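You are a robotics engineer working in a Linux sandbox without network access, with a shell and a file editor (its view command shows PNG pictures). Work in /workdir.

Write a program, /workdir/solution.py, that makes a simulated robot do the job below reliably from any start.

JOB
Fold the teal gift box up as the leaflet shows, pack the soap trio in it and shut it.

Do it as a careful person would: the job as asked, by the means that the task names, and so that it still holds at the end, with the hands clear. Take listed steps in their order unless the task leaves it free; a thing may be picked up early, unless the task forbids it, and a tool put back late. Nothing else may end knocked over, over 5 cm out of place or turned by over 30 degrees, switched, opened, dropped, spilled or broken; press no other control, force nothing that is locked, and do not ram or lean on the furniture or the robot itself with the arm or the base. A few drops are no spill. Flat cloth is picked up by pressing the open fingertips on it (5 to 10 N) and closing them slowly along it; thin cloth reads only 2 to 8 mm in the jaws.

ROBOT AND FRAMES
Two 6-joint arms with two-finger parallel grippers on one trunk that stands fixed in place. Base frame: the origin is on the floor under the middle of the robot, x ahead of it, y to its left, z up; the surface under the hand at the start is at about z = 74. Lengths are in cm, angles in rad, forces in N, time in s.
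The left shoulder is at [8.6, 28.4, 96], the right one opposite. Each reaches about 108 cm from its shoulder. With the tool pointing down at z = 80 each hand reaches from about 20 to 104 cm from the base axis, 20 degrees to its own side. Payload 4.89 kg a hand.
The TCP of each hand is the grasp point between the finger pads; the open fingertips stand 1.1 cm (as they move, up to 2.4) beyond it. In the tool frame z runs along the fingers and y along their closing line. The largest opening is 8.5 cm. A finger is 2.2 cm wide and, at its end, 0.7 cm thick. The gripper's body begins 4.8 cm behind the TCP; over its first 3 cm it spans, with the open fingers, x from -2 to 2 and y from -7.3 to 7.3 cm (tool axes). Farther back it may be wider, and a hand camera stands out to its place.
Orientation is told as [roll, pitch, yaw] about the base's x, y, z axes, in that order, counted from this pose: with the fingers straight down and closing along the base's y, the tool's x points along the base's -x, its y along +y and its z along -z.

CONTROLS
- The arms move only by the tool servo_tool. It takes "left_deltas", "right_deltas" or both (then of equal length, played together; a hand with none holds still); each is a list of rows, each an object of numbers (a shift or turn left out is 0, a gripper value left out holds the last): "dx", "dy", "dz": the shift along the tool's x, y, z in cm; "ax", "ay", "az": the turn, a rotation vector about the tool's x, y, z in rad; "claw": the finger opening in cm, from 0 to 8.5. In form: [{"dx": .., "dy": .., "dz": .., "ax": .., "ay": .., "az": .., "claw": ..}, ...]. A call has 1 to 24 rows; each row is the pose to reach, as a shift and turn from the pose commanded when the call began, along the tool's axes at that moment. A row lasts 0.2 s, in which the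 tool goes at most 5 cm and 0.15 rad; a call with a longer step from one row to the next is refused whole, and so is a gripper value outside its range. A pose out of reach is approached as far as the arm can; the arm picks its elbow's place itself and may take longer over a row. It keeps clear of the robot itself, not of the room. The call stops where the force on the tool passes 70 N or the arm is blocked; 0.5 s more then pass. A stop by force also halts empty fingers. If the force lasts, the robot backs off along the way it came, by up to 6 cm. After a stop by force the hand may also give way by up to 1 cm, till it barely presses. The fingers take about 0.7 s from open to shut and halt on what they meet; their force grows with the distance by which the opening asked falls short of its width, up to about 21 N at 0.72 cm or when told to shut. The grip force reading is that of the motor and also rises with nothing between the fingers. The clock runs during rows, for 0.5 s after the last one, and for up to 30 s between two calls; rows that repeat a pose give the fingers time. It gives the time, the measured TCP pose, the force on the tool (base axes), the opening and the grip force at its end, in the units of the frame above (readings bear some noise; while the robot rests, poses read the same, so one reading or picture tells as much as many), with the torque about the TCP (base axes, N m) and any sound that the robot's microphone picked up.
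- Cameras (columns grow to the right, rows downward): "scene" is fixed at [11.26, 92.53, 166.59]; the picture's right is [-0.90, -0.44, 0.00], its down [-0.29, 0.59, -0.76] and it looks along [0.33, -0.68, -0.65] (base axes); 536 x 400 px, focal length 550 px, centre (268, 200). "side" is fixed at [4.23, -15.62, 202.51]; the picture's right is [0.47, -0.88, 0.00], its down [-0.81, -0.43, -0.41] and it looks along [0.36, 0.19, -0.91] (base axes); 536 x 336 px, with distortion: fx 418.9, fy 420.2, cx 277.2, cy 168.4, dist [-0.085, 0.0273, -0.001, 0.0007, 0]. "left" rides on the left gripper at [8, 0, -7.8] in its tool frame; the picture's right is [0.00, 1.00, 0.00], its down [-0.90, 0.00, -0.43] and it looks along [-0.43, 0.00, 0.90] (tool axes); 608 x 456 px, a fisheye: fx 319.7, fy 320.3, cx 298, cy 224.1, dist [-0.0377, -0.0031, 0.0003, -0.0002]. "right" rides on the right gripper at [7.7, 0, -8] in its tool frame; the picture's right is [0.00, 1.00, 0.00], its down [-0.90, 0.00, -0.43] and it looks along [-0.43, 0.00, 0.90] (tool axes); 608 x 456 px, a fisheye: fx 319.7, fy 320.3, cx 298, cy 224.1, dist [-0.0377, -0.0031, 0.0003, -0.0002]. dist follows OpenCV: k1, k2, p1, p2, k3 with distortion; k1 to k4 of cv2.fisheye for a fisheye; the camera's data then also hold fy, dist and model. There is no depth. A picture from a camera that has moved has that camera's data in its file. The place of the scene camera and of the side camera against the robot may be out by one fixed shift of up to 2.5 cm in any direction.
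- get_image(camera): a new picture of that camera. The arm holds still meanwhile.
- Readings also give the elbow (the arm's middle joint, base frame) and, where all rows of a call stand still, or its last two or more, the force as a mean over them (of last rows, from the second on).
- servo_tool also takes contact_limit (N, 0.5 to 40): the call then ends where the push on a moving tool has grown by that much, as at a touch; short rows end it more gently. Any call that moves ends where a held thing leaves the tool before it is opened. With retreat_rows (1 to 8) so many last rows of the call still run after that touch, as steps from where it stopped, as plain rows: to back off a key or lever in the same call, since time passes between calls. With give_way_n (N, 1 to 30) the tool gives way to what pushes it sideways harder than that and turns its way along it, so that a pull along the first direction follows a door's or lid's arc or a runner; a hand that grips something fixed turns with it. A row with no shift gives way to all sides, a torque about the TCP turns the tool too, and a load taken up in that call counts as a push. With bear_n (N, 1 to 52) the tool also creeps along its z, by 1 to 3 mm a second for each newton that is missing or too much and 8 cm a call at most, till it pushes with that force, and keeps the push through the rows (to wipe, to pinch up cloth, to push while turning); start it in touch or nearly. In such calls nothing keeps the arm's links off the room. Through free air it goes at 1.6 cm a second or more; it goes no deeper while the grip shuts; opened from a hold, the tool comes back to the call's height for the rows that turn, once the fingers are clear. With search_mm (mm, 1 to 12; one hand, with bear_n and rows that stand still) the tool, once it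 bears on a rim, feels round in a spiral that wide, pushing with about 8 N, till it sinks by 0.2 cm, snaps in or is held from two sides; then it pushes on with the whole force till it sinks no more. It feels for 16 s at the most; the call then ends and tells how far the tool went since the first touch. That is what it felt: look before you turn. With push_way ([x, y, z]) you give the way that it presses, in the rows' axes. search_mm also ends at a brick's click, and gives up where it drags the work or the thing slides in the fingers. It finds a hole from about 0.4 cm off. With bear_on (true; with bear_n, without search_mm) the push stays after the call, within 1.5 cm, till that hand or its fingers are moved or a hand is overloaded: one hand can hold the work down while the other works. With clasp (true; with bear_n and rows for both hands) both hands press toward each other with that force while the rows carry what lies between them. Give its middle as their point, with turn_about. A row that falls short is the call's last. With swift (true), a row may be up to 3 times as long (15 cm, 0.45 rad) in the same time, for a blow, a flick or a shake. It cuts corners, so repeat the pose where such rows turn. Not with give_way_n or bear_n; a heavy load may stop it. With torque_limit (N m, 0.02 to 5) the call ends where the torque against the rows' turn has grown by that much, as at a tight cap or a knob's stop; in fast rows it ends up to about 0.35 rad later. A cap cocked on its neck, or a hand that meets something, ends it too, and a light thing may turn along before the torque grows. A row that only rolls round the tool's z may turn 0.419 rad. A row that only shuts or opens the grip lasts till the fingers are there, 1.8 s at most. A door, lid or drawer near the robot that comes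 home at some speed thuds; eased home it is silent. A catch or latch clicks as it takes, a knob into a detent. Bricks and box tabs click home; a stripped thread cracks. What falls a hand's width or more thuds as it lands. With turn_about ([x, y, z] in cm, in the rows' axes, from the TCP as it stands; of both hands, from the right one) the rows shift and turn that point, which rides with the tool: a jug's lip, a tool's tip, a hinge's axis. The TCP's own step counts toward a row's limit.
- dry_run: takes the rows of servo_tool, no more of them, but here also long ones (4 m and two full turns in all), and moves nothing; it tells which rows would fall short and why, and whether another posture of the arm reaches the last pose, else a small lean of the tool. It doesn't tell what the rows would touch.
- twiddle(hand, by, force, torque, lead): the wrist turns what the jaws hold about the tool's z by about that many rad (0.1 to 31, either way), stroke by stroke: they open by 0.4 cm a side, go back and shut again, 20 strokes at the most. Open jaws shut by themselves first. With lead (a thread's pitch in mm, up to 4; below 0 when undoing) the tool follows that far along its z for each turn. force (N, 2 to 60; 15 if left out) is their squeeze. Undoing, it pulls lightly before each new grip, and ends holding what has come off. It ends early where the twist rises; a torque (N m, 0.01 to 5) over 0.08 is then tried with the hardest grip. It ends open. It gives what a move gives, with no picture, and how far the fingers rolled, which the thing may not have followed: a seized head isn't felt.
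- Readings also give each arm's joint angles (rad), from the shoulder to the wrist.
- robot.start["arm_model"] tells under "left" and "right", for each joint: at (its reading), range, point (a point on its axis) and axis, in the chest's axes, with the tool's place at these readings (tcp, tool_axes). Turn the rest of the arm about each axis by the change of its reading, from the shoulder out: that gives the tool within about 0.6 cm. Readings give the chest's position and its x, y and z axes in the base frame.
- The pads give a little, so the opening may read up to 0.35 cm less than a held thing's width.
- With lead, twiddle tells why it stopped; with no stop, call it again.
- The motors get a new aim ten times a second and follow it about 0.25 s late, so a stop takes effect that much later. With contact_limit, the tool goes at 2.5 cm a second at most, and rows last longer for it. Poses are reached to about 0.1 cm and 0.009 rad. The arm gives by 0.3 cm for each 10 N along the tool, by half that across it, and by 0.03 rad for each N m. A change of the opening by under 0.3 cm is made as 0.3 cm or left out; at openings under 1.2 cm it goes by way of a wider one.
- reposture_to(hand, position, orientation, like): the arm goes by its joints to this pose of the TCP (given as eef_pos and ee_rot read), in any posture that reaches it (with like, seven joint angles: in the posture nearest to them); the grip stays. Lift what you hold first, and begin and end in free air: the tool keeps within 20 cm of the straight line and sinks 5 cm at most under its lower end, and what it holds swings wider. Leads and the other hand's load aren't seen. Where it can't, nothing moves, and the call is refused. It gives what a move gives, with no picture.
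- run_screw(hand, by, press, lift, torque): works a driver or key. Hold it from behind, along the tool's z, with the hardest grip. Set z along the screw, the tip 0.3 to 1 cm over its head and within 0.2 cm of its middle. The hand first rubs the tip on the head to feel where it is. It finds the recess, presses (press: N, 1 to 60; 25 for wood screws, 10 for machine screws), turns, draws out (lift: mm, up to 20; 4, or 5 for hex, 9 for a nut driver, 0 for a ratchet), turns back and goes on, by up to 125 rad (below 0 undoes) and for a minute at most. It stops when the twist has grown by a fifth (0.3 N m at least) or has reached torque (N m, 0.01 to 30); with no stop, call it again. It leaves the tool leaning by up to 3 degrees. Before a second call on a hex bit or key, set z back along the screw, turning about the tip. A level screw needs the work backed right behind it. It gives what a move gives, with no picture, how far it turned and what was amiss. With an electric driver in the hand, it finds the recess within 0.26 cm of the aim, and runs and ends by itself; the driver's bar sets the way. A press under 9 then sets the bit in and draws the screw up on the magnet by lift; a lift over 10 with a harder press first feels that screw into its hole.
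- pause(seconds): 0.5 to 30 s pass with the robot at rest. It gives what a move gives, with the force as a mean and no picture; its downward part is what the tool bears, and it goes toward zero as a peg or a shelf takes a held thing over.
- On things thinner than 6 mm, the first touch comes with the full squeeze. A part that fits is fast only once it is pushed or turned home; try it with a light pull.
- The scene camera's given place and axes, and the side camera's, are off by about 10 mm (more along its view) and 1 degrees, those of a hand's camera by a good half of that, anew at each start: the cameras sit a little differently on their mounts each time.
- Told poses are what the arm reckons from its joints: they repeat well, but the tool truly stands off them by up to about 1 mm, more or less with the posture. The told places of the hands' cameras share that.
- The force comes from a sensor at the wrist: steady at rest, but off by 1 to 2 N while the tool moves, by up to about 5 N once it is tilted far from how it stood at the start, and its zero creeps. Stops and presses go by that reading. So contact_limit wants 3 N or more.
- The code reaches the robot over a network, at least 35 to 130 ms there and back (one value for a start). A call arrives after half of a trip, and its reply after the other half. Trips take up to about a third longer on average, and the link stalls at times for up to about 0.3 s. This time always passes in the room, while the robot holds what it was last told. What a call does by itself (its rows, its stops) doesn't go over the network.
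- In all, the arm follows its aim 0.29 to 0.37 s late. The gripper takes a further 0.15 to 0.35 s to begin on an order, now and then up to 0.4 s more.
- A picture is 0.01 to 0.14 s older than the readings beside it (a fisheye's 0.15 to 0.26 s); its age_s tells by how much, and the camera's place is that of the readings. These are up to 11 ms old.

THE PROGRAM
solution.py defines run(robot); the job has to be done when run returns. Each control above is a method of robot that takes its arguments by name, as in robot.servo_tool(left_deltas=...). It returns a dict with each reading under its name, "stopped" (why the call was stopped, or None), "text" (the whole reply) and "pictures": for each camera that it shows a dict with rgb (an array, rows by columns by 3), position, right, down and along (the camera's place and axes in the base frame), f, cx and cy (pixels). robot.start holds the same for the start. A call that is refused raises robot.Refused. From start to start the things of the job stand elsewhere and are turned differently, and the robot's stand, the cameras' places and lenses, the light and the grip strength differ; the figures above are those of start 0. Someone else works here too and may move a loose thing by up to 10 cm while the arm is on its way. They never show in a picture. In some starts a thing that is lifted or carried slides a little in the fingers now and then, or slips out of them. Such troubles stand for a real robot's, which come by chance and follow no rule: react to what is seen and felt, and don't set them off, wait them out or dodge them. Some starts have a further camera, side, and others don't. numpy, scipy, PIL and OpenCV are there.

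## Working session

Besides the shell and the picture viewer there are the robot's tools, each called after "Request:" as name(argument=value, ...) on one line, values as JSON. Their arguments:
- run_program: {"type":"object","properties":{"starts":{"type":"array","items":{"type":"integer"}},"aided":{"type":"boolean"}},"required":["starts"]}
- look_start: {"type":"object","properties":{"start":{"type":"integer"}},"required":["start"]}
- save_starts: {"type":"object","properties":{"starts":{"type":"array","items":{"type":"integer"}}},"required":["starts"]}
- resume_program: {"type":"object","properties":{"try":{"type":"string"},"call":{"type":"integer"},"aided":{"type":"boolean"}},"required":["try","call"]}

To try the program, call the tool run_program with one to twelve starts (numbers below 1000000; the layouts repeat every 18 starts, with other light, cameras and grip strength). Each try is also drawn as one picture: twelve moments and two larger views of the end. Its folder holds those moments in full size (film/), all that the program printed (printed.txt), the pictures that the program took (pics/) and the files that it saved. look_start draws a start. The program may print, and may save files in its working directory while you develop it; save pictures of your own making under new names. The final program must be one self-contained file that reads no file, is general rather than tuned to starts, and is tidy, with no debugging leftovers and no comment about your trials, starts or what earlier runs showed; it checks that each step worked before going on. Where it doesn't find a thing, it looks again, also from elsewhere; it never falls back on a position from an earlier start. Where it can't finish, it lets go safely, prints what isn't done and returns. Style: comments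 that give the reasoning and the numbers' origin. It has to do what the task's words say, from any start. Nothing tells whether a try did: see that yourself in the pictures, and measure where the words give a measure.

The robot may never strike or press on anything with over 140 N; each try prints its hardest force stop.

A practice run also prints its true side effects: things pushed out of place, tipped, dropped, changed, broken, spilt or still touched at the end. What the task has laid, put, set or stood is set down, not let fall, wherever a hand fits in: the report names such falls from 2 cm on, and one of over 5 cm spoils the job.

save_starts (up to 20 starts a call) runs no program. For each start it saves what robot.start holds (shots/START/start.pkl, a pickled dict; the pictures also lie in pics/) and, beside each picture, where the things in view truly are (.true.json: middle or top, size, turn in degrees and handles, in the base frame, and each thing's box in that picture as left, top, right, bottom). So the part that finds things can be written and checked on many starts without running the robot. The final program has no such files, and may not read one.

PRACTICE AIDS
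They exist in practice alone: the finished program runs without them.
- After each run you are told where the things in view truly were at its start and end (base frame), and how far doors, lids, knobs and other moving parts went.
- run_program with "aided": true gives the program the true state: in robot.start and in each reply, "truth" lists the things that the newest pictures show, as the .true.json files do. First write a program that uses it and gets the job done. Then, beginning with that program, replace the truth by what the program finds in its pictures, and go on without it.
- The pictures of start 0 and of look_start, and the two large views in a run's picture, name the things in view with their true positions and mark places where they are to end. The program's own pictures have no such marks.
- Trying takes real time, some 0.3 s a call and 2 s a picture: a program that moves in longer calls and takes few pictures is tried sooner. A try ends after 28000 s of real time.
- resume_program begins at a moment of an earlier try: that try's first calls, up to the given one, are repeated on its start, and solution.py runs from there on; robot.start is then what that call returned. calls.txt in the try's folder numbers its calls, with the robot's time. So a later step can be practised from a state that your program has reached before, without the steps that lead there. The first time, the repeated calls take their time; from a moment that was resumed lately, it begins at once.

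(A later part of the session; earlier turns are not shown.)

View /workdir/runs/075_start315/film.png

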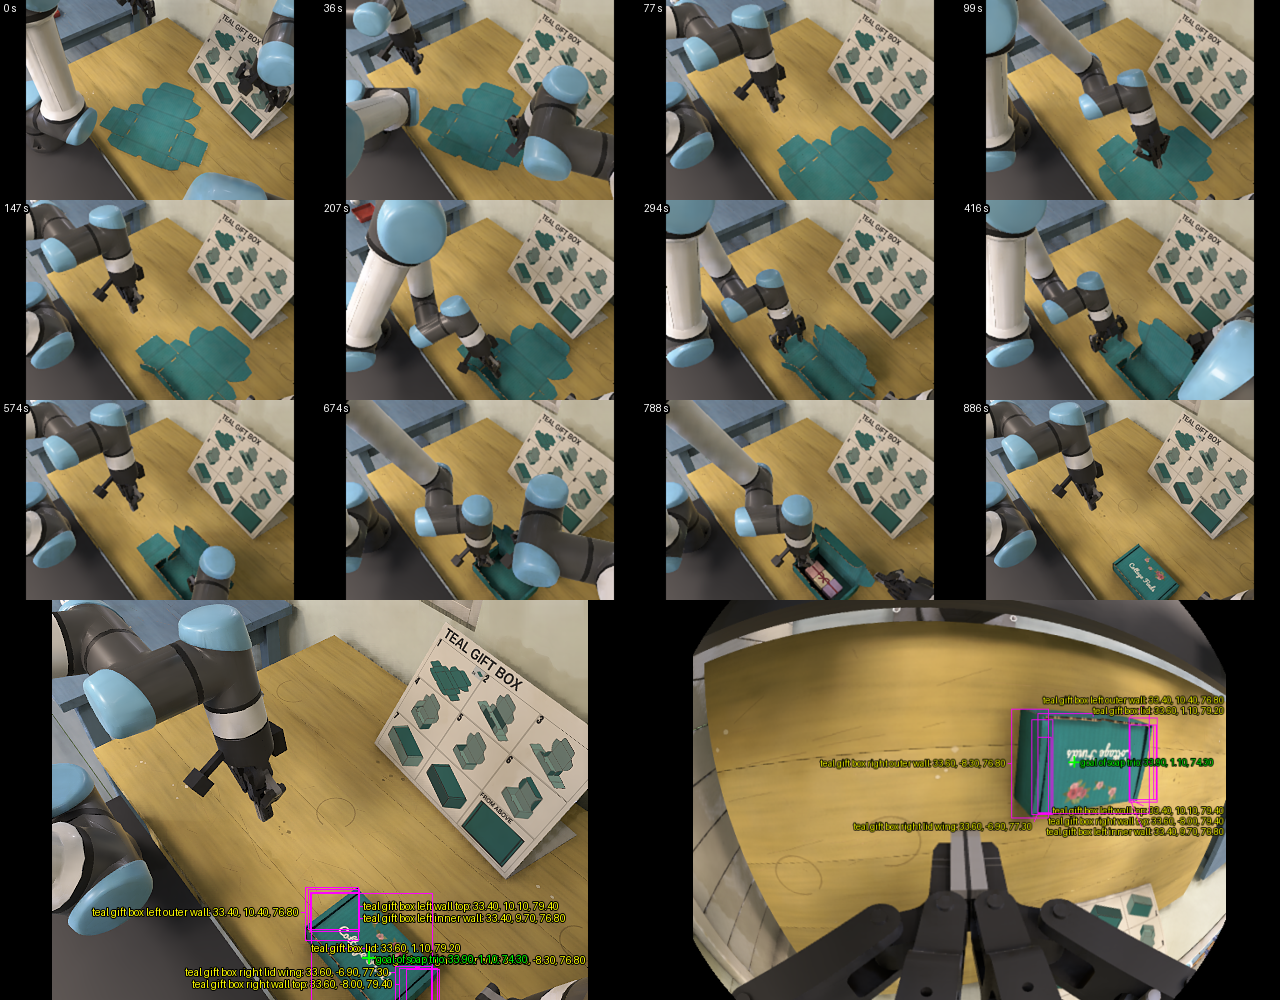

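```bash
cd /workdir; sed -n 316,346p runs/075_start315/calls.txt | tr '\n' ';'; echo; ls runs/075_start321/pics/*.png | sed 's/.*\///' | tr '\n' ' '; echo; cat runs/075_start321/calls.txt | sed -n 255,350p | tr '\n' ';'; echo; ls runs/075_start314/pics/*.png | sed 's/.*\///' | tr '\n' ' '; cat src/dev.py
```

```text
316 613.2 s servo_tool;317 614.2 s servo_tool;318 619.8 s pause;319 621.2 s servo_tool;320 623.3 s servo_tool;321 624.5 s servo_tool;322 626.2 s servo_tool;323 630.2 s servo_tool;324 631.5 s servo_tool;325 632.8 s servo_tool;326 634.4 s servo_tool;327 635.9 s servo_tool;328 637.4 s servo_tool;329 638.8 s servo_tool;330 640.9 s servo_tool;331 642.9 s servo_tool;332 644.8 s servo_tool;333 645.6 s servo_tool;334 647.5 s servo_tool;335 648.6 s servo_tool;336 650.0 s servo_tool;337 651.3 s servo_tool;338 653.1 s servo_tool;339 654.2 s servo_tool;340 655.9 s servo_tool;341 659.5 s servo_tool;342 660.6 s servo_tool;343 661.6 s pause;344 661.6 s get_image;345 662.7 s pause;346 662.8 s get_image;
000_left.png 000_right.png 000_scene.png 000_side.png 003_left.png 005_right.png 009_left.png 011_right.png 015_right.png 029_right.png 033_left.png 035_right.png 046_left.png 048_right.png 057_left.png 059_right.png 063_left.png 065_right.png 069_left.png 071_right.png 074_left.png 077_right.png 080_left.png 082_right.png 090_right.png 111_left.png 113_right.png 120_right.png 150_left.png 152_right.png 159_right.png 194_left.png 196_right.png 203_right.png 219_left.png 221_right.png 227_left.png 243_left.png 245_right.png 252_right.png 263_left.png 265_right.png 271_right.png 310_left.png 312_right.png 319_right.png 341_left.png 343_right.png 349_left.png 393_left.png 395_right.png 401_right.png 411_left.png 413_right.png 416_right.png 424_left.png 431_right.png 436_left.png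 438_right.png 444_right.png 457_left.png 459_right.png 465_right.png 474_left.png 477_right.png 483_left.png 492_left.png 494_right.png 509_left.png 511_right.png 514_left.png 516_right.png 
255 496.2 s servo_tool;256 497.4 s servo_tool;257 499.5 s servo_tool;258 501.1 s servo_tool;259 502.6 s servo_tool;260 503.6 s servo_tool;261 505.4 s servo_tool;262 508.1 s servo_tool;263 509.6 s servo_tool;264 511.4 s servo_tool;265 513.2 s servo_tool;266 514.3 s pause;267 514.3 s get_image;268 515.4 s pause;269 515.4 s get_image;270 520.2 s servo_tool;271 523.6 s servo_tool;272 524.6 s servo_tool;273 526.7 s servo_tool;274 527.7 s pause;275 527.8 s get_image;276 529.4 s servo_tool;277 533.5 s servo_tool;278 534.7 s servo_tool;279 537.4 s servo_tool;280 539.0 s servo_tool;281 540.4 s servo_tool;282 541.9 s servo_tool;283 542.7 s servo_tool;284 544.5 s servo_tool;285 545.4 s servo_tool;286 547.4 s servo_tool;287 548.4 s servo_tool;288 549.9 s servo_tool;289 551.1 s servo_tool;290 552.9 s servo_tool;291 554.0 s servo_tool;292 556.5 s servo_tool;293 558.3 s servo_tool;294 561.0 s servo_tool;295 562.0 s pause;296 562.1 s get_image;297 563.1 s pause;298 563.2 s get_image;299 566.1 s servo_tool;300 569.9 s servo_tool;301 571.4 s servo_tool;302 573.0 s servo_tool;303 574.1 s pause;304 574.1 s get_image;305 577.2 s servo_tool;306 578.2 s servo_tool;307 581.3 s servo_tool;308 583.4 s servo_tool;309 584.8 s servo_tool;310 585.6 s servo_tool;311 586.5 s servo_tool;312 589.3 s servo_tool;313 593.0 s servo_tool;314 596.6 s servo_tool;315 600.5 s servo_tool;316 602.5 s servo_tool;317 603.7 s servo_tool;318 605.1 s servo_tool;319 606.4 s servo_tool;320 607.2 s servo_tool;321 612.8 s pause;322 614.2 s servo_tool;323 616.2 s servo_tool;324 617.6 s servo_tool;325 619.4 s servo_tool;326 623.5 s servo_tool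;327 625.5 s servo_tool;328 626.8 s servo_tool;329 628.4 s servo_tool;330 629.8 s servo_tool;331 631.2 s servo_tool;332 632.1 s servo_tool;333 633.9 s servo_tool;334 634.8 s servo_tool;335 637.6 s servo_tool;336 638.7 s servo_tool;337 640.1 s servo_tool;338 642.2 s servo_tool;339 644.0 s servo_tool;340 645.0 s servo_tool;341 646.7 s servo_tool;342 650.3 s servo_tool;343 651.4 s servo_tool;344 652.4 s pause;345 652.5 s get_image;346 653.5 s pause;347 653.6 s get_image;348 655.5 s servo_tool;349 658.4 s servo_tool;350 659.9 s servo_tool;
000_left.png 000_right.png 000_scene.png 000_side.png 003_left.png 005_right.png 009_left.png 011_right.png 015_right.png 029_right.png 032_left.png 035_right.png 046_left.png 048_right.png 052_left.png 054_right.png 058_left.png 060_right.png 063_left.png 066_right.png 069_left.png 071_right.png 079_right.png 094_left.png 096_right.png 105_left.png 108_right.png 115_right.png 137_left.png 139_right.png 147_left.png 149_right.png 156_right.png 176_left.png 178_right.png 184_right.png 219_left.png 221_right.png 227_right.png 243_left.png 245_right.png 252_left.png 267_left.png 269_right.png 276_right.png 287_left.png 289_right.png 295_right.png 341_left.png 343_right.png 350_left.png 395_left.png 397_right.png 403_right.png 413_left.png 415_right.png 418_right.png 426_left.png 434_right.png 438_left.png 440_right.png 446_right.png 459_left.png 461_right.png 467_right.png 477_left.png 479_right.png 485_left.png 495_left.png 497_right.png 511_left.png 513_right.png 516_left.png 519_right.png # ---- development wrapper (not part of the final program)
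import json, sys, traceback
np.set_printoptions(suppress=True,precision=2,linewidth=250)
def log(*a):
    with open('log.txt','a') as f: print(*a,file=f)
TN={'front':'front wall','back':'back wall','lid':'lid','tuck':'tuck flap'}
for _h in HANDS:
    TN.update({f'{_h} front ear':f'{_h} front ear',f'{_h} back ear':f'{_h} back ear',f'{_h} wing':f'{_h} lid wing',f'{_h} outer':f'{_h} outer wall',f'{_h} top':f'{_h} wall top',f'{_h} inner':f'{_h} inner wall'})
def short(k): return k if ' ' not in k else k[0].upper()+''.join(w[0] for w in k.split()[1:])
def fmt(s): return '(%.2f %.2f %.1f) '%(s['x'],s['y'],s['yaw'])+' '.join(f'{short(k)}={s[k]:.0f}' for k in NAMES[1:] if abs(s[k])>1.5)
class Dev(Job):
    def __init__(s,robot):
        s.n=0; s.T={}; s.new={}; s.npic=0; s.peek=False
        super().__init__(robot)
    def call(s,control,**a):
        r=super().call(control,**a); s.n+=1
        if control=='get_image':
            s.npic+=1
            if 'truth' in r:
                tr=r['truth']; tr=tr['things'] if isinstance(tr,dict) else tr
                N={t['name'].replace('teal gift box ',''):t for t in tr}; s.T.update(N); s.new.update(N)
        elif control=='servo_tool':
            s.new={}
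            f=sys._getframe(1)
            while f.f_code.co_name in ('move','go','travel','open','bear','press','call','go_gently'): f=f.f_back
            o=f'  [{s.n}] {f.f_code.co_name}:{f.f_lineno}'
            for h in s.hands.values():
                if h.name+'_deltas' in a: o+=f" {h.name[0]} p={h.position} F={h.force.round(1)} w={h.read('width')}"
                elif np.linalg.norm(h.force)>6: o+=f" <{h.name[0]} {h.position} {h.force.round(0)}>"
            hd=re.findall(r'^heard.*',r['text'],re.M)
            log(o,hd or '',(r['stopped'] or '')[:90])
            if s.peek and 'truth' in r and f.f_code.co_name in PEEKF:
                for c in PEEK.split('+'):
                    q=s.robot.get_image(camera=c); s.n+=1; s.npic+=1
                    tr=q['truth']; tr=tr['things'] if isinstance(tr,dict) else tr
                    N={t['name'].replace('teal gift box ',''):t for t in tr}; s.T.update(N); s.new.update(N)
                log('        ',' '.join(f"{short(k)}={s.new[n]['now']:.0f}" for k,n in TN.items() if n in s.new and any(w in k for w in WATCH)))
        return r
    def truth(s):
        if 'teal gift box' not in s.T: return None
        b=s.T['teal gift box']; a=math.radians(b['yaw']); st=dict(s.box)
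        loc={'front wall':(0,-5.63),'back wall':(0,5.65),'left outer wall':(-9.32,0),'right outer wall':(9.32,0),'teal gift box':(0,0)}
        P=[v for k,v in loc.items() if k in s.new]; Q=[s.new[k].get('pivot',s.new[k]['centre'])[:2] for k in loc if k in s.new]
        o=b['centre'][:2]
        if len(P)>=3:
            P=np.array(P);Q=np.array(Q);p=P-P.mean(0);q=Q-Q.mean(0)
            a=math.atan2((p[:,0]*q[:,1]-p[:,1]*q[:,0]).sum(),(p*q).sum()); o=Q.mean(0)-turn(Z,math.degrees(a))[:2,:2]@P.mean(0)
        st.update(x=o[0],y=o[1],yaw=math.degrees(a))
        for k,n in TN.items():
            if n in s.T: st[k]=s.T[n]['now']
        return st
    KEEP=('box','soap','span','calibrated','packed')
    def snap(s,tag,**k):
        d={q:getattr(s,q) for q in s.KEEP}; d.update({q:sorted(getattr(s,q)) for q in ('loose','creased','locked')})
        with open('snap.jsonl','a') as f: print(json.dumps(dict(tag=tag,n=s.n,**d,attempts=s.attempts,casts={h:m.tolist() for h,m in s.casts.items()},mounts={h:m.tolist() for h,m in s.mounts.items()},truth=s.truth(),tsoap=s.T.get('soap trio'),npic=s.npic,fresh=[k for k,n in TN.items() if n in s.new],**k),default=lambda x:x.item()),file=f)
    def report(s):
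        t=s.truth(); so=s.T.get('soap trio')
        log(f'[{s.n}] t={s.reply["clock"]:.0f} SEEN ',fmt(s.box),'agree %.2f'%agreement(s.views,s.box),'soap',s.soap and np.array(s.soap))
        if t: log('      TRUTH ',fmt(t),'tilt',s.T['teal gift box']['tilt'],'soap',so and (so['centre'],so['yaw']),'stale',[short(k) for k in sorted(s.loose) if TN[k] not in s.new])
    def look(s):
        before,ex=dict(s.box),dict(s.expected)
        super().look(); s.report(); s.snap('look',before=before,expected=ex)
    def confirm(s,hand):
        super().confirm(hand); t=s.truth()
        log(f'[{s.n}] confirm',fmt(s.box)[:22],'truth',t and fmt(t)[:22])
    def let_go(s):
        log('!!!!',repr(sys.exc_info()[1])[:150]); super().let_go()
    def attempt(s,name,*a):
        log('====',name); s.peek=name in PEEKS; s.snap('begin '+name); s.order.append(name)
        super().attempt(name,*a)
        if name in ('find box','calibrate'): log('span',np.array(s.span),'mounts',s.mounts)
        if name=='find box': s.report()
        if name==LAST or len(s.order)>=MAXN: raise KeyboardInterrupt
def run(robot):
    if SNAP:
        robot.start['pictures']={h:np.array(SNAP['casts'][h]) for h in HANDS}; globals()['colour_cast']=lambda p:p
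    j=Dev(robot); j.order=[]
    if SNAP:
        for q in j.KEEP: setattr(j,q,SNAP.get(q,q=='calibrated'))
        for q in ('loose','creased','locked'): setattr(j,q,set(SNAP.get(q,[])))
        j.attempts.update(SNAP.get('attempts',{}))
        for h in HANDS: j.mounts[h][:]=SNAP['mounts'][h]
    try: print('result',j.work())
    except KeyboardInterrupt: pass
    except Exception as e:
        log(traceback.format_exc()[-900:]); print('FAILED',repr(e))
    print(', '.join(k+(f' x{n}' if n>1 else '') for k,n in collections.Counter(j.order).items()))
```

```bash
cd /workdir; for r in 075_start315 075_start321 075_start314; do echo $r; paste <(grep get_image runs/$r/calls.txt | cut -d' ' -f1,2) <(ls runs/$r/pics/*.png | sed 's/.*\///' | grep -v ^000) | tr '\t' ' ' | tr '\n' ';'; echo; done; cat mont.py | head -30
```

```text
075_start315
3 3.8 003_left.png;5 4.9 005_right.png;8 7.8 009_left.png;10 8.9 011_right.png;13 13.2 015_right.png;24 33.4 029_right.png;27 37.0 033_left.png;29 38.1 035_right.png;37 59.4 046_left.png;39 60.5 048_right.png;46 77.6 058_left.png;48 78.7 060_right.png;51 83.0 064_left.png;53 84.1 066_right.png;56 87.3 070_left.png;58 88.4 072_right.png;61 91.3 075_left.png;63 92.5 078_right.png;66 94.9 081_left.png;68 96.0 083_right.png;74 107.0 091_right.png;90 148.4 112_left.png;92 149.5 114_right.png;98 162.0 121_right.png;115 195.0 141_left.png;117 196.1 144_right.png;123 206.7 151_right.png;153 278.8 186_left.png;155 279.9 188_right.png;161 293.7 195_right.png;175 330.3 211_left.png;177 331.4 213_right.png;183 345.5 219_left.png;197 382.4 235_left.png;199 383.5 237_right.png;205 396.6 244_right.png;219 434.4 259_left.png;221 435.5 261_right.png;227 447.0 268_right.png;271 529.2 315_left.png;273 530.4 317_right.png;279 542.9 324_left.png;291 565.7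 336_left.png;293 566.8 338_right.png;299 578.0 345_left.png;344 661.6 392_left.png;346 662.8 394_right.png;352 671.9 400_right.png;361 690.4 410_left.png;363 691.5 412_right.png;366 694.8 415_right.png;374 711.3 424_left.png;381 726.7 431_right.png;385 732.4 435_left.png;387 733.5 437_right.png;393 742.6 443_right.png;405 774.4 456_left.png;407 775.5 458_right.png;413 785.9 464_right.png;422 806.7 474_left.png;424 807.8 476_right.png;430 819.6 482_left.png;439 840.7 492_left.png;441 841.8 494_right.png;455 879.4 509_left.png;457 880.5 511_right.png;460 884.9 514_left.png;462 886.0 516_right.png;
075_start321
3 3.4 003_left.png;5 4.5 005_right.png;8 7.5 009_left.png;10 8.6 011_right.png;13 13.0 015_right.png;24 32.9 029_right.png;27 36.4 033_left.png;29 37.5 035_right.png;37 58.7 046_left.png;39 59.8 048_right.png;46 72.6 057_left.png;48 73.7 059_right.png;51 77.9 063_left.png;53 79.0 065_right.png;56 82.2 069_left.png;58 83.3 071_right.png;61 86.2 074_left.png;63 87.4 077_right.png;66 89.8 080_left.png;68 90.9 082_right.png;74 101.8 090_right.png;90 142.9 111_left.png;92 144.0 113_right.png;98 156.4 120_right.png;123 201.9 150_left.png;125 203.0 152_right.png;131 213.7 159_right.png;161 287.1 194_left.png;163 288.2 196_right.png;169 303.5 203_right.png;183 338.6 219_left.png;185 339.7 221_right.png;191 354.2 227_left.png;205 390.1 243_left.png;207 391.2 245_right.png;213 405.2 252_right.png;223 431.2 263_left.png;225 432.3 265_right.png;231 444.0 271_right.png;267 514.3 310_left.png;269 515.4 312_right.png;275 527.8 319_right.png;296 562.1 341_left.png;298 563.2 343_right.png;304 574.1 349_left.png;345 652.5 393_left.png;347 653.6 395_right.png;353 662.6 401_right.png;362 681.8 411_left.png;364 682.9 413_right.png;367 686.4 416_right.png;375 701.9 424_left.png;382 717.4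 431_right.png;386 723.0 436_left.png;388 724.2 438_right.png;394 733.2 444_right.png;406 764.7 457_left.png;408 765.8 459_right.png;414 776.2 465_right.png;423 798.4 474_left.png;425 799.6 477_right.png;431 810.8 483_left.png;440 831.5 492_left.png;442 832.6 494_right.png;456 868.9 509_left.png;458 870.0 511_right.png;461 874.2 514_left.png;463 875.3 516_right.png;
075_start314
3 3.0 003_left.png;5 4.1 005_right.png;8 7.9 009_left.png;10 9.0 011_right.png;13 12.4 015_right.png;24 31.7 029_right.png;27 35.1 032_left.png;29 36.2 035_right.png;37 57.0 046_left.png;39 58.1 048_right.png;42 62.4 052_left.png;44 63.5 054_right.png;47 66.7 058_left.png;49 67.9 060_right.png;52 70.8 063_left.png;54 72.0 066_right.png;57 74.5 069_left.png;59 75.6 071_right.png;65 86.7 079_right.png;76 109.7 094_left.png;78 110.8 096_right.png;85 127.8 105_left.png;87 128.9 108_right.png;93 139.9 115_right.png;110 182.9 137_left.png;112 184.1 139_right.png;119 200.6 147_left.png;121 201.7 149_right.png;127 212.6 156_right.png;144 245.7 176_left.png;146 246.8 178_right.png;152 256.9 184_right.png;182 333.6 219_left.png;184 334.7 221_right.png;190 348.5 227_right.png;204 385.4 243_left.png;206 386.5 245_right.png;212 400.5 252_left.png;226 436.8 267_left.png;228 437.9 269_right.png;234 452.3 276_right.png;244 479.4 287_left.png;246 480.5 289_right.png;252 492.2 295_right.png;295 572.2 341_left.png;297 573.4 343_right.png;303 584.2 350_left.png;346 665.4 395_left.png;348 666.5 397_right.png;354 675.6 403_right.png;363 694.0 413_left.png;365 695.2 415_right.png;368 699.5 418_right.png;376 714.4 426_left.png;383 730.1 434_right.png;387 735.8 438_left.png;389 736.9 440_right.png;395 746.3 446_right.png;407 777.9 459_left.png;409 779.0 461_right.png;415 790.0 467_right.png;424 811.3 477_left.png;426 812.4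 479_right.png;432 823.8 485_left.png;441 844.9 495_left.png;443 846.0 497_right.png;457 883.1 511_left.png;459 884.2 513_right.png;462 888.6 516_left.png;464 889.7 519_right.png;
import cv2, numpy as np, sys
def mont(files,out,cols,scale=1.0):
    ims=[cv2.imread(f) if isinstance(f,str) else f for f in files]
    ims=[cv2.resize(i,None,fx=scale,fy=scale,interpolation=cv2.INTER_AREA if scale<1 else cv2.INTER_CUBIC) for i in ims]
    h=max(i.shape[0] for i in ims); w=max(i.shape[1] for i in ims)
    rows=(len(ims)+cols-1)//cols
    M=np.zeros((rows*h,cols*w,3),np.uint8)
    for k,i in enumerate(ims):
        r,c=divmod(k,cols); M[r*h:r*h+i.shape[0],c*w:c*w+i.shape[1]]=i
    cv2.imwrite(out,M)
if __name__=='__main__':
    mont(sys.argv[4:],sys.argv[1],int(sys.argv[2]),float(sys.argv[3]))
```

```bash
cd /workdir; P=runs/075_start315/pics; Q=runs/075_start321/pics; python3 mont.py v/a.png 3 0.8 $P/324_left.png $P/336_left.png $P/338_right.png $Q/271_right.png $Q/310_left.png $Q/312_right.png; sed -n 274,292p runs/075_start315/calls.txt | tr '\n' ';'; echo; sed -n 226,268p runs/075_start321/calls.txt | tr '\n' ';'
```

```text
274 534.0 s servo_tool;275 537.8 s servo_tool;276 540.1 s servo_tool;277 541.8 s servo_tool;278 542.9 s pause;279 542.9 s get_image;280 546.0 s servo_tool;281 547.0 s servo_tool;282 550.1 s servo_tool;283 552.3 s servo_tool;284 554.3 s servo_tool;285 555.8 s servo_tool;286 557.6 s servo_tool;287 559.7 s servo_tool;288 561.5 s servo_tool;289 564.6 s servo_tool;290 565.6 s pause;291 565.7 s get_image;292 566.7 s pause;
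226 436.3 s servo_tool;227 439.6 s servo_tool;228 440.9 s servo_tool;229 442.9 s servo_tool;230 444.0 s pause;231 444.0 s get_image;232 446.9 s servo_tool;233 448.0 s servo_tool;234 451.0 s servo_tool;235 453.1 s servo_tool;236 454.6 s servo_tool;237 455.4 s servo_tool;238 456.3 s servo_tool;239 457.1 s servo_tool;240 459.9 s servo_tool;241 463.6 s servo_tool;242 467.2 s servo_tool;243 471.3 s servo_tool;244 472.7 s servo_tool;245 474.6 s servo_tool;246 476.0 s servo_tool;247 477.8 s servo_tool;248 479.4 s servo_tool;249 480.3 s servo_tool;250 485.8 s pause;251 487.2 s servo_tool;252 489.3 s servo_tool;253 490.5 s servo_tool;254 492.2 s servo_tool;255 496.2 s servo_tool;256 497.4 s servo_tool;257 499.5 s servo_tool;258 501.1 s servo_tool;259 502.6 s servo_tool;260 503.6 s servo_tool;261 505.4 s servo_tool;262 508.1 s servo_tool;263 509.6 s servo_tool;264 511.4 s servo_tool;265 513.2 s servo_tool;266 514.3 s pause;267 514.3 s get_image;268 515.4 s pause;
```

View /workdir/v/a.png

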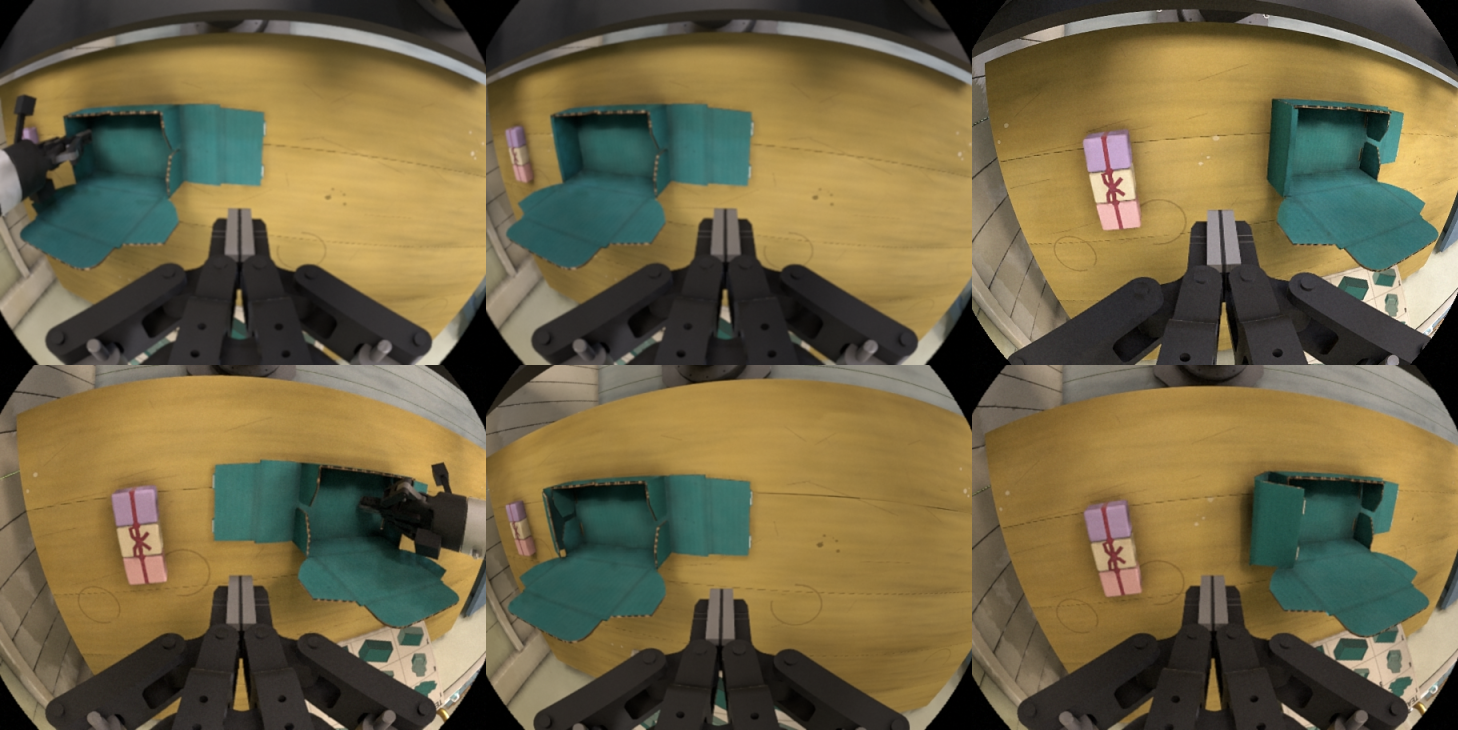

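```bash
cd /workdir; cp solution.py final_075.py; ./mk.py; grep -n "def close_side_wall\|def scoop" solution.py
```

```text
693:def scoop(hand, edge, inward, force, length, R):
925:def close_side_wall(hand):
```

Request:
run_program(starts=[315,321,314], aided=true)

```text
start 315: the program ran to its end; ended at 610 s after 329 calls; force stops 0; side effects: none; picture: runs/076_start315/film.png
truly, at the start (base frame, cm): teal gift box middle [36.3, 22.0, 74.1], turned -64.0 degrees; soap trio middle [41.3, -13.3, 75.4], turned -110.0 degrees; teal gift box inside top [36.7, 22.1, 74.3], turned -64.0 degrees; teal gift box right inner wall middle [44.2, 5.9, 74.1], turned to 0.0 degrees (shut 90.0, open 0.0); teal gift box left lid wing middle [46.8, 38.3, 74.1], turned to 0.0 degrees (shut 90.0, open 0.0); teal gift box right wall top middle [42.9, 8.5, 74.1], turned to 0.0 degrees (shut 90.0, open 0.0); leaflet middle [75.9, 16.1, 87.3], turned -97.0 degrees; teal gift box right back ear middle [48.7, 15.2, 74.1], turned to 0.0 degrees (shut 90.0, open 0.0); teal gift box tuck flap middle [58.1, 32.6, 74.1], turned to -0.0 degrees (shut 90.0, open 0.0); teal gift box right outer wall middle [41.6, 11.2, 74.1], turned to -0.0 degrees (shut 90.0, open 0.0); teal gift box right lid wing middle [55.6, 20.1, 74.1], turned to 0.0 degrees (shut 90.0, open 0.0); teal gift box lid middle [51.1, 29.2, 74.1], turned to -0.0 degrees (shut 90.0, open 0.0); teal gift box left back ear middle [38.6, 35.8, 74.1], turned to 0.0 degrees (shut 90.0, open 0.0); teal gift box right front ear middle [34.0, 8.1, 74.1], turned to -0.0 degrees (shut 90.0, open 0.0); teal gift box back wall middle [43.8, 25.6, 74.1], turned to -0.0 degrees (shut 90.0, open 0.0);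 teal gift box left inner wall middle [28.5, 38.1, 74.1], turned to 0.0 degrees (shut 90.0, open 0.0)
truly, at the end (base frame, cm): teal gift box middle [33.6, 2.4, 74.1], turned -96.0 degrees; soap trio middle [36.7, -29.5, 75.4], turned -180.0 degrees; teal gift box inside top [34.0, 2.4, 74.3], turned -96.0 degrees; teal gift box left lid wing middle [41.5, 11.8, 85.0], turned to 0.2 degrees (shut 90.0, open 0.0); teal gift box right lid wing middle [39.5, -8.3, 85.0], turned to 3.4 degrees (shut 90.0, open 0.0); teal gift box right inner wall middle [32.3, -11.9, 79.2], turned to 4.6 degrees (shut 90.0, open 0.0); teal gift box right wall top middle [32.3, -11.9, 76.2], turned to 66.2 degrees (shut 90.0, open 0.0); teal gift box left inner wall middle [35.4, 20.3, 74.2], turned to 0.3 degrees (shut 90.0, open 0.0); teal gift box left front ear middle [31.4, 11.8, 76.7], turned to 87.1 degrees (shut 90.0, open 0.0); teal gift box left wall top middle [35.1, 17.3, 74.2], turned to -0.3 degrees (shut 90.0, open 0.0); teal gift box right front ear middle [29.6, -6.3, 76.7], turned to 89.4 degrees (shut 90.0, open 0.0); teal gift box right outer wall middle [32.5, -9.4, 75.0], turned to 19.1 degrees (shut 90.0, open 0.0); teal gift box left back ear middle [38.0, 11.1, 76.9], turned to 88.4 degrees (shut 90.0, open 0.0); teal gift box tuck flap middle [41.4, 1.7, 92.6], turned to 1.1 degrees (shut 90.0, open 0.0); teal gift box right back ear middle [36.3, -6.9, 76.9], turned to 88.8 degrees (shut 90.0, open 0.0); teal gift box left outer wall middle [34.8, 14.4, 74.2], turned to 0.0 degrees (shut 90.0, open 0.0)
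truly, parts that move: teal gift box right inner wall turns from 90 (shut) to 0 (open) degrees: 0 at the start, -22.1 to 76.7 on the way, 4.6 at the end; teal gift box left lid wing turns from 90 (shut) to 0 (open) degrees: 0 at the start, 0 to 0.2 on the way, 0.2 at the end; teal gift box right wall top turns from 90 (shut) to 0 (open) degrees: 0 at the start, -0.3 to 126.9 on the way, 66.2 at the end; teal gift box right back ear turns from 90 (shut) to 0 (open) degrees: 0 at the start, -55.3 to 156.2 on the way, 88.8 at the end; teal gift box tuck flap turns from 90 (shut) to 0 (open) degrees: -0 at the start, -28.1 to 111.4 on the way, 1.1 at the end; teal gift box right outer wall turns from 90 (shut) to 0 (open) degrees: -0 at the start, -0.4 to 74.8 on the way, 19.1 at the end; teal gift box right lid wing turns from 90 (shut) to 0 (open) degrees: 0 at the start, 0 to 3.4 on the way, 3.4 at the end; teal gift box lid turns from 90 (shut) to 0 (open) degrees: -0 at the start, -9.4 to 5.7 on the way, -0.1 at the end
right side wall: the right arm fell short of its pose
right side wall: the right arm fell short of its pose
right side wall: the right arm fell short of its pose
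right side wall: the right arm fell short of its pose
right side wall: the right arm fell short of its pose
right side wall: the right arm fell short of its pose
result right side wall
find box, set soap aside, slide box, calibrate, front wall, raise tuck flap, back wall, right ears, left ears, square walls, right side wall x6

start 321: the program ran to its end; ended at 866 s after 459 calls; force stops 0; side effects: none; picture: runs/076_start321/film.png
truly, at the start (base frame, cm): teal gift box middle [49.0, 21.1, 74.1], turned -41.0 degrees; soap trio middle [56.2, -27.8, 75.4], turned -109.0 degrees; teal gift box inside top [49.2, 21.4, 74.3], turned -41.0 degrees; teal gift box tuck flap middle [65.0, 39.3, 74.1], turned to -0.0 degrees (shut 90.0, open 0.0); teal gift box lid middle [59.8, 33.4, 74.1], turned to -0.0 degrees (shut 90.0, open 0.0); teal gift box right front ear middle [52.2, 7.4, 74.1], turned to -0.0 degrees (shut 90.0, open 0.0); teal gift box left lid wing middle [52.3, 40.2, 74.1], turned to 0.0 degrees (shut 90.0, open 0.0); teal gift box right lid wing middle [67.5, 26.8, 74.1], turned to 0.0 degrees (shut 90.0, open 0.0); teal gift box right inner wall middle [62.4, 9.2, 74.1], turned to 0.0 degrees (shut 90.0, open 0.0); teal gift box back wall middle [54.5, 27.3, 74.1], turned to -0.0 degrees (shut 90.0, open 0.0); teal gift box right wall top middle [60.2, 11.2, 74.1], turned to 0.0 degrees (shut 90.0, open 0.0); teal gift box left back ear middle [45.8, 34.8, 74.1], turned to 0.0 degrees (shut 90.0, open 0.0); teal gift box right outer wall middle [58.0, 13.2, 74.1], turned to -0.0 degrees (shut 90.0, open 0.0); teal gift box right back ear middle [63.0, 19.6, 74.1], turned to 0.0 degrees (shut 90.0, open 0.0); leaflet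 middle [86.7, 16.2, 87.3], turned -91.0 degrees; teal gift box left outer wall middle [40.0, 29.0, 74.1], turned to -0.0 degrees (shut 90.0, open 0.0)
truly, at the end (base frame, cm): teal gift box middle [45.4, 0.7, 74.1], turned -91.0 degrees; soap trio middle [44.9, 0.9, 75.7], turned -91.0 degrees; teal gift box inside top [45.8, 0.7, 74.3], turned -91.0 degrees; teal gift box right wall top middle [45.3, -8.3, 79.4], turned to 94.8 degrees (shut 90.0, open 0.0); teal gift box left wall top middle [45.6, 9.7, 79.4], turned to 94.8 degrees (shut 90.0, open 0.0); teal gift box right outer wall middle [45.3, -8.6, 76.8], turned to 89.5 degrees (shut 90.0, open 0.0); teal gift box left outer wall middle [45.6, 10.1, 76.8], turned to 89.5 degrees (shut 90.0, open 0.0); teal gift box right front ear middle [42.1, -8.2, 76.7], turned to 89.5 degrees (shut 90.0, open 0.0); teal gift box left front ear middle [42.4, 9.8, 76.7], turned to 89.5 degrees (shut 90.0, open 0.0); teal gift box right lid wing middle [45.3, -7.2, 77.3], turned to 97.2 degrees (shut 90.0, open 0.0); teal gift box right inner wall middle [45.3, -8.0, 76.8], turned to 85.7 degrees (shut 90.0, open 0.0); teal gift box left inner wall middle [45.6, 9.4, 76.8], turned to 85.6 degrees (shut 90.0, open 0.0); teal gift box left lid wing middle [45.6, 8.6, 77.3], turned to 100.9 degrees (shut 90.0, open 0.0); teal gift box left back ear middle [48.7, 9.7, 76.6], turned to 89.5 degrees (shut 90.0, open 0.0); teal gift box right back ear middle [48.4, -8.3, 76.6], turned to 89.5 degrees (shut 90.0, open 0.0); teal gift box lid middle [45.5, 0.7, 79.2], turned to 91.1 degrees (shut 90.0, open 0.0)
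truly, parts that move: teal gift box tuck flap turns from 90 (shut) to 0 (open) degrees: -0 at the start, -26.5 to 118.7 on the way, 88.4 at the end; teal gift box lid turns from 90 (shut) to 0 (open) degrees: -0 at the start, -44.4 to 91.1 on the way, 91.1 at the end; teal gift box right front ear turns from 90 (shut) to 0 (open) degrees: -0 at the start, -46.6 to 156.8 on the way, 89.5 at the end; teal gift box left lid wing turns from 90 (shut) to 0 (open) degrees: 0 at the start, 0 to 172 on the way, 100.9 at the end; teal gift box right lid wing turns from 90 (shut) to 0 (open) degrees: 0 at the start, 0 to 166.5 on the way, 97.2 at the end; teal gift box right inner wall turns from 90 (shut) to 0 (open) degrees: 0 at the start, -14.8 to 107.6 on the way, 85.7 at the end; teal gift box back wall turns from 90 (shut) to 0 (open) degrees: -0 at the start, -0 to 153.3 on the way, 91.5 at the end; teal gift box right wall top turns from 90 (shut) to 0 (open) degrees: 0 at the start, -0.3 to 119.1 on the way, 94.8 at the end
result None
find box, set soap aside, slide box x4, calibrate, front wall, raise tuck flap, back wall, right ears, left ears, square walls, right side wall, left side wall, open lid, pack soap, tuck flap, right wing, left wing, shut lid

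start 314: the program ran to its end; ended at 859 s after 445 calls; force stops 0; side effects: none; picture: runs/076_start314/film.png
truly, at the start (base frame, cm): teal gift box middle [67.3, 10.7, 74.1], turned -133.0 degrees; soap trio middle [62.0, -16.8, 75.4], turned -141.0 degrees; teal gift box inside top [67.6, 10.4, 74.3], turned -133.0 degrees; teal gift box left front ear middle [69.1, 24.7, 74.1], turned to -0.0 degrees (shut 90.0, open 0.0); teal gift box front wall middle [61.3, 16.3, 74.1], turned to 0.0 degrees (shut 90.0, open 0.0); teal gift box right inner wall middle [55.1, -2.4, 74.1], turned to 0.0 degrees (shut 90.0, open 0.0); teal gift box right wall top middle [57.1, -0.3, 74.1], turned to 0.0 degrees (shut 90.0, open 0.0); teal gift box right back ear middle [65.5, -3.3, 74.1], turned to 0.0 degrees (shut 90.0, open 0.0); teal gift box right outer wall middle [59.2, 1.9, 74.1], turned to -0.0 degrees (shut 90.0, open 0.0); teal gift box right lid wing middle [72.6, -8.0, 74.1], turned to 0.0 degrees (shut 90.0, open 0.0); teal gift box left outer wall middle [75.5, 19.5, 74.1], turned to -0.0 degrees (shut 90.0, open 0.0); teal gift box left wall top middle [77.5, 21.7, 74.1], turned to 0.0 degrees (shut 90.0, open 0.0); teal gift box right front ear middle [53.5, 7.8, 74.1], turned to -0.0 degrees (shut 90.0, open 0.0); teal gift box left inner wall middle [79.5, 23.8, 74.1], turned to 0.0 degrees (shut 90.0, open 0.0); teal gift box back wall middle [73.4, 5.0, 74.1], turned to -0.0 degrees (shut 90.0, open 0.0); teal gift box left back ear middle [81.1, 13.5, 74.1], turned to 0.0 degrees (shut 90.0, open 0.0)
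truly, at the end (base frame, cm): teal gift box middle [55.7, -2.8, 74.1], turned -94.0 degrees; soap trio middle [55.6, -2.8, 75.7], turned -94.0 degrees; teal gift box inside top [56.1, -2.8, 74.3], turned -94.0 degrees; teal gift box left wall top middle [56.4, 6.2, 79.4], turned to 94.8 degrees (shut 90.0, open 0.0); teal gift box right wall top middle [55.1, -11.8, 79.4], turned to 92.7 degrees (shut 90.0, open 0.0); teal gift box left outer wall middle [56.5, 6.6, 76.8], turned to 89.5 degrees (shut 90.0, open 0.0); teal gift box right outer wall middle [55.0, -12.1, 76.8], turned to 89.5 degrees (shut 90.0, open 0.0); teal gift box left front ear middle [53.2, 6.5, 76.7], turned to 89.5 degrees (shut 90.0, open 0.0); teal gift box right front ear middle [51.9, -11.5, 76.7], turned to 89.5 degrees (shut 90.0, open 0.0); teal gift box left inner wall middle [56.4, 5.8, 76.8], turned to 84.4 degrees (shut 90.0, open 0.0); teal gift box left lid wing middle [56.3, 5.0, 77.3], turned to 100.9 degrees (shut 90.0, open 0.0); teal gift box right inner wall middle [55.1, -11.4, 76.8], turned to 86.6 degrees (shut 90.0, open 0.0); teal gift box right lid wing middle [55.2, -10.7, 77.3], turned to 98.7 degrees (shut 90.0, open 0.0); teal gift box left back ear middle [59.5, 6.0, 76.6], turned to 89.5 degrees (shut 90.0, open 0.0); teal gift box right back ear middle [58.2, -12.0, 76.6], turned to 89.5 degrees (shut 90.0, open 0.0); teal gift box lid middle [55.8, -2.8, 79.2], turned to 91.2 degrees (shut 90.0, open 0.0)
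truly, parts that move: teal gift box left front ear turns from 90 (shut) to 0 (open) degrees: -0 at the start, -45.3 to 155.8 on the way, 89.5 at the end; teal gift box front wall turns from 90 (shut) to 0 (open) degrees: 0 at the start, 0 to 150.9 on the way, 89.2 at the end; teal gift box right inner wall turns from 90 (shut) to 0 (open) degrees: 0 at the start, -1.5 to 108.5 on the way, 86.6 at the end; teal gift box right wall top turns from 90 (shut) to 0 (open) degrees: 0 at the start, -0.3 to 105.4 on the way, 92.7 at the end; teal gift box right back ear turns from 90 (shut) to 0 (open) degrees: 0 at the start, -56.9 to 156.2 on the way, 89.5 at the end; teal gift box right outer wall turns from 90 (shut) to 0 (open) degrees: -0 at the start, -0 to 90.4 on the way, 89.5 at the end; teal gift box right lid wing turns from 90 (shut) to 0 (open) degrees: 0 at the start, 0 to 170.7 on the way, 98.7 at the end; teal gift box left outer wall turns from 90 (shut) to 0 (open) degrees: -0 at the start, -1.2 to 90.4 on the way, 89.5 at the end
result None
find box, set soap aside, slide box x3, calibrate, front wall, raise tuck flap, back wall, right ears, left ears, square walls, right side wall, left side wall, open lid, pack soap, tuck flap, right wing, left wing, shut lid
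```

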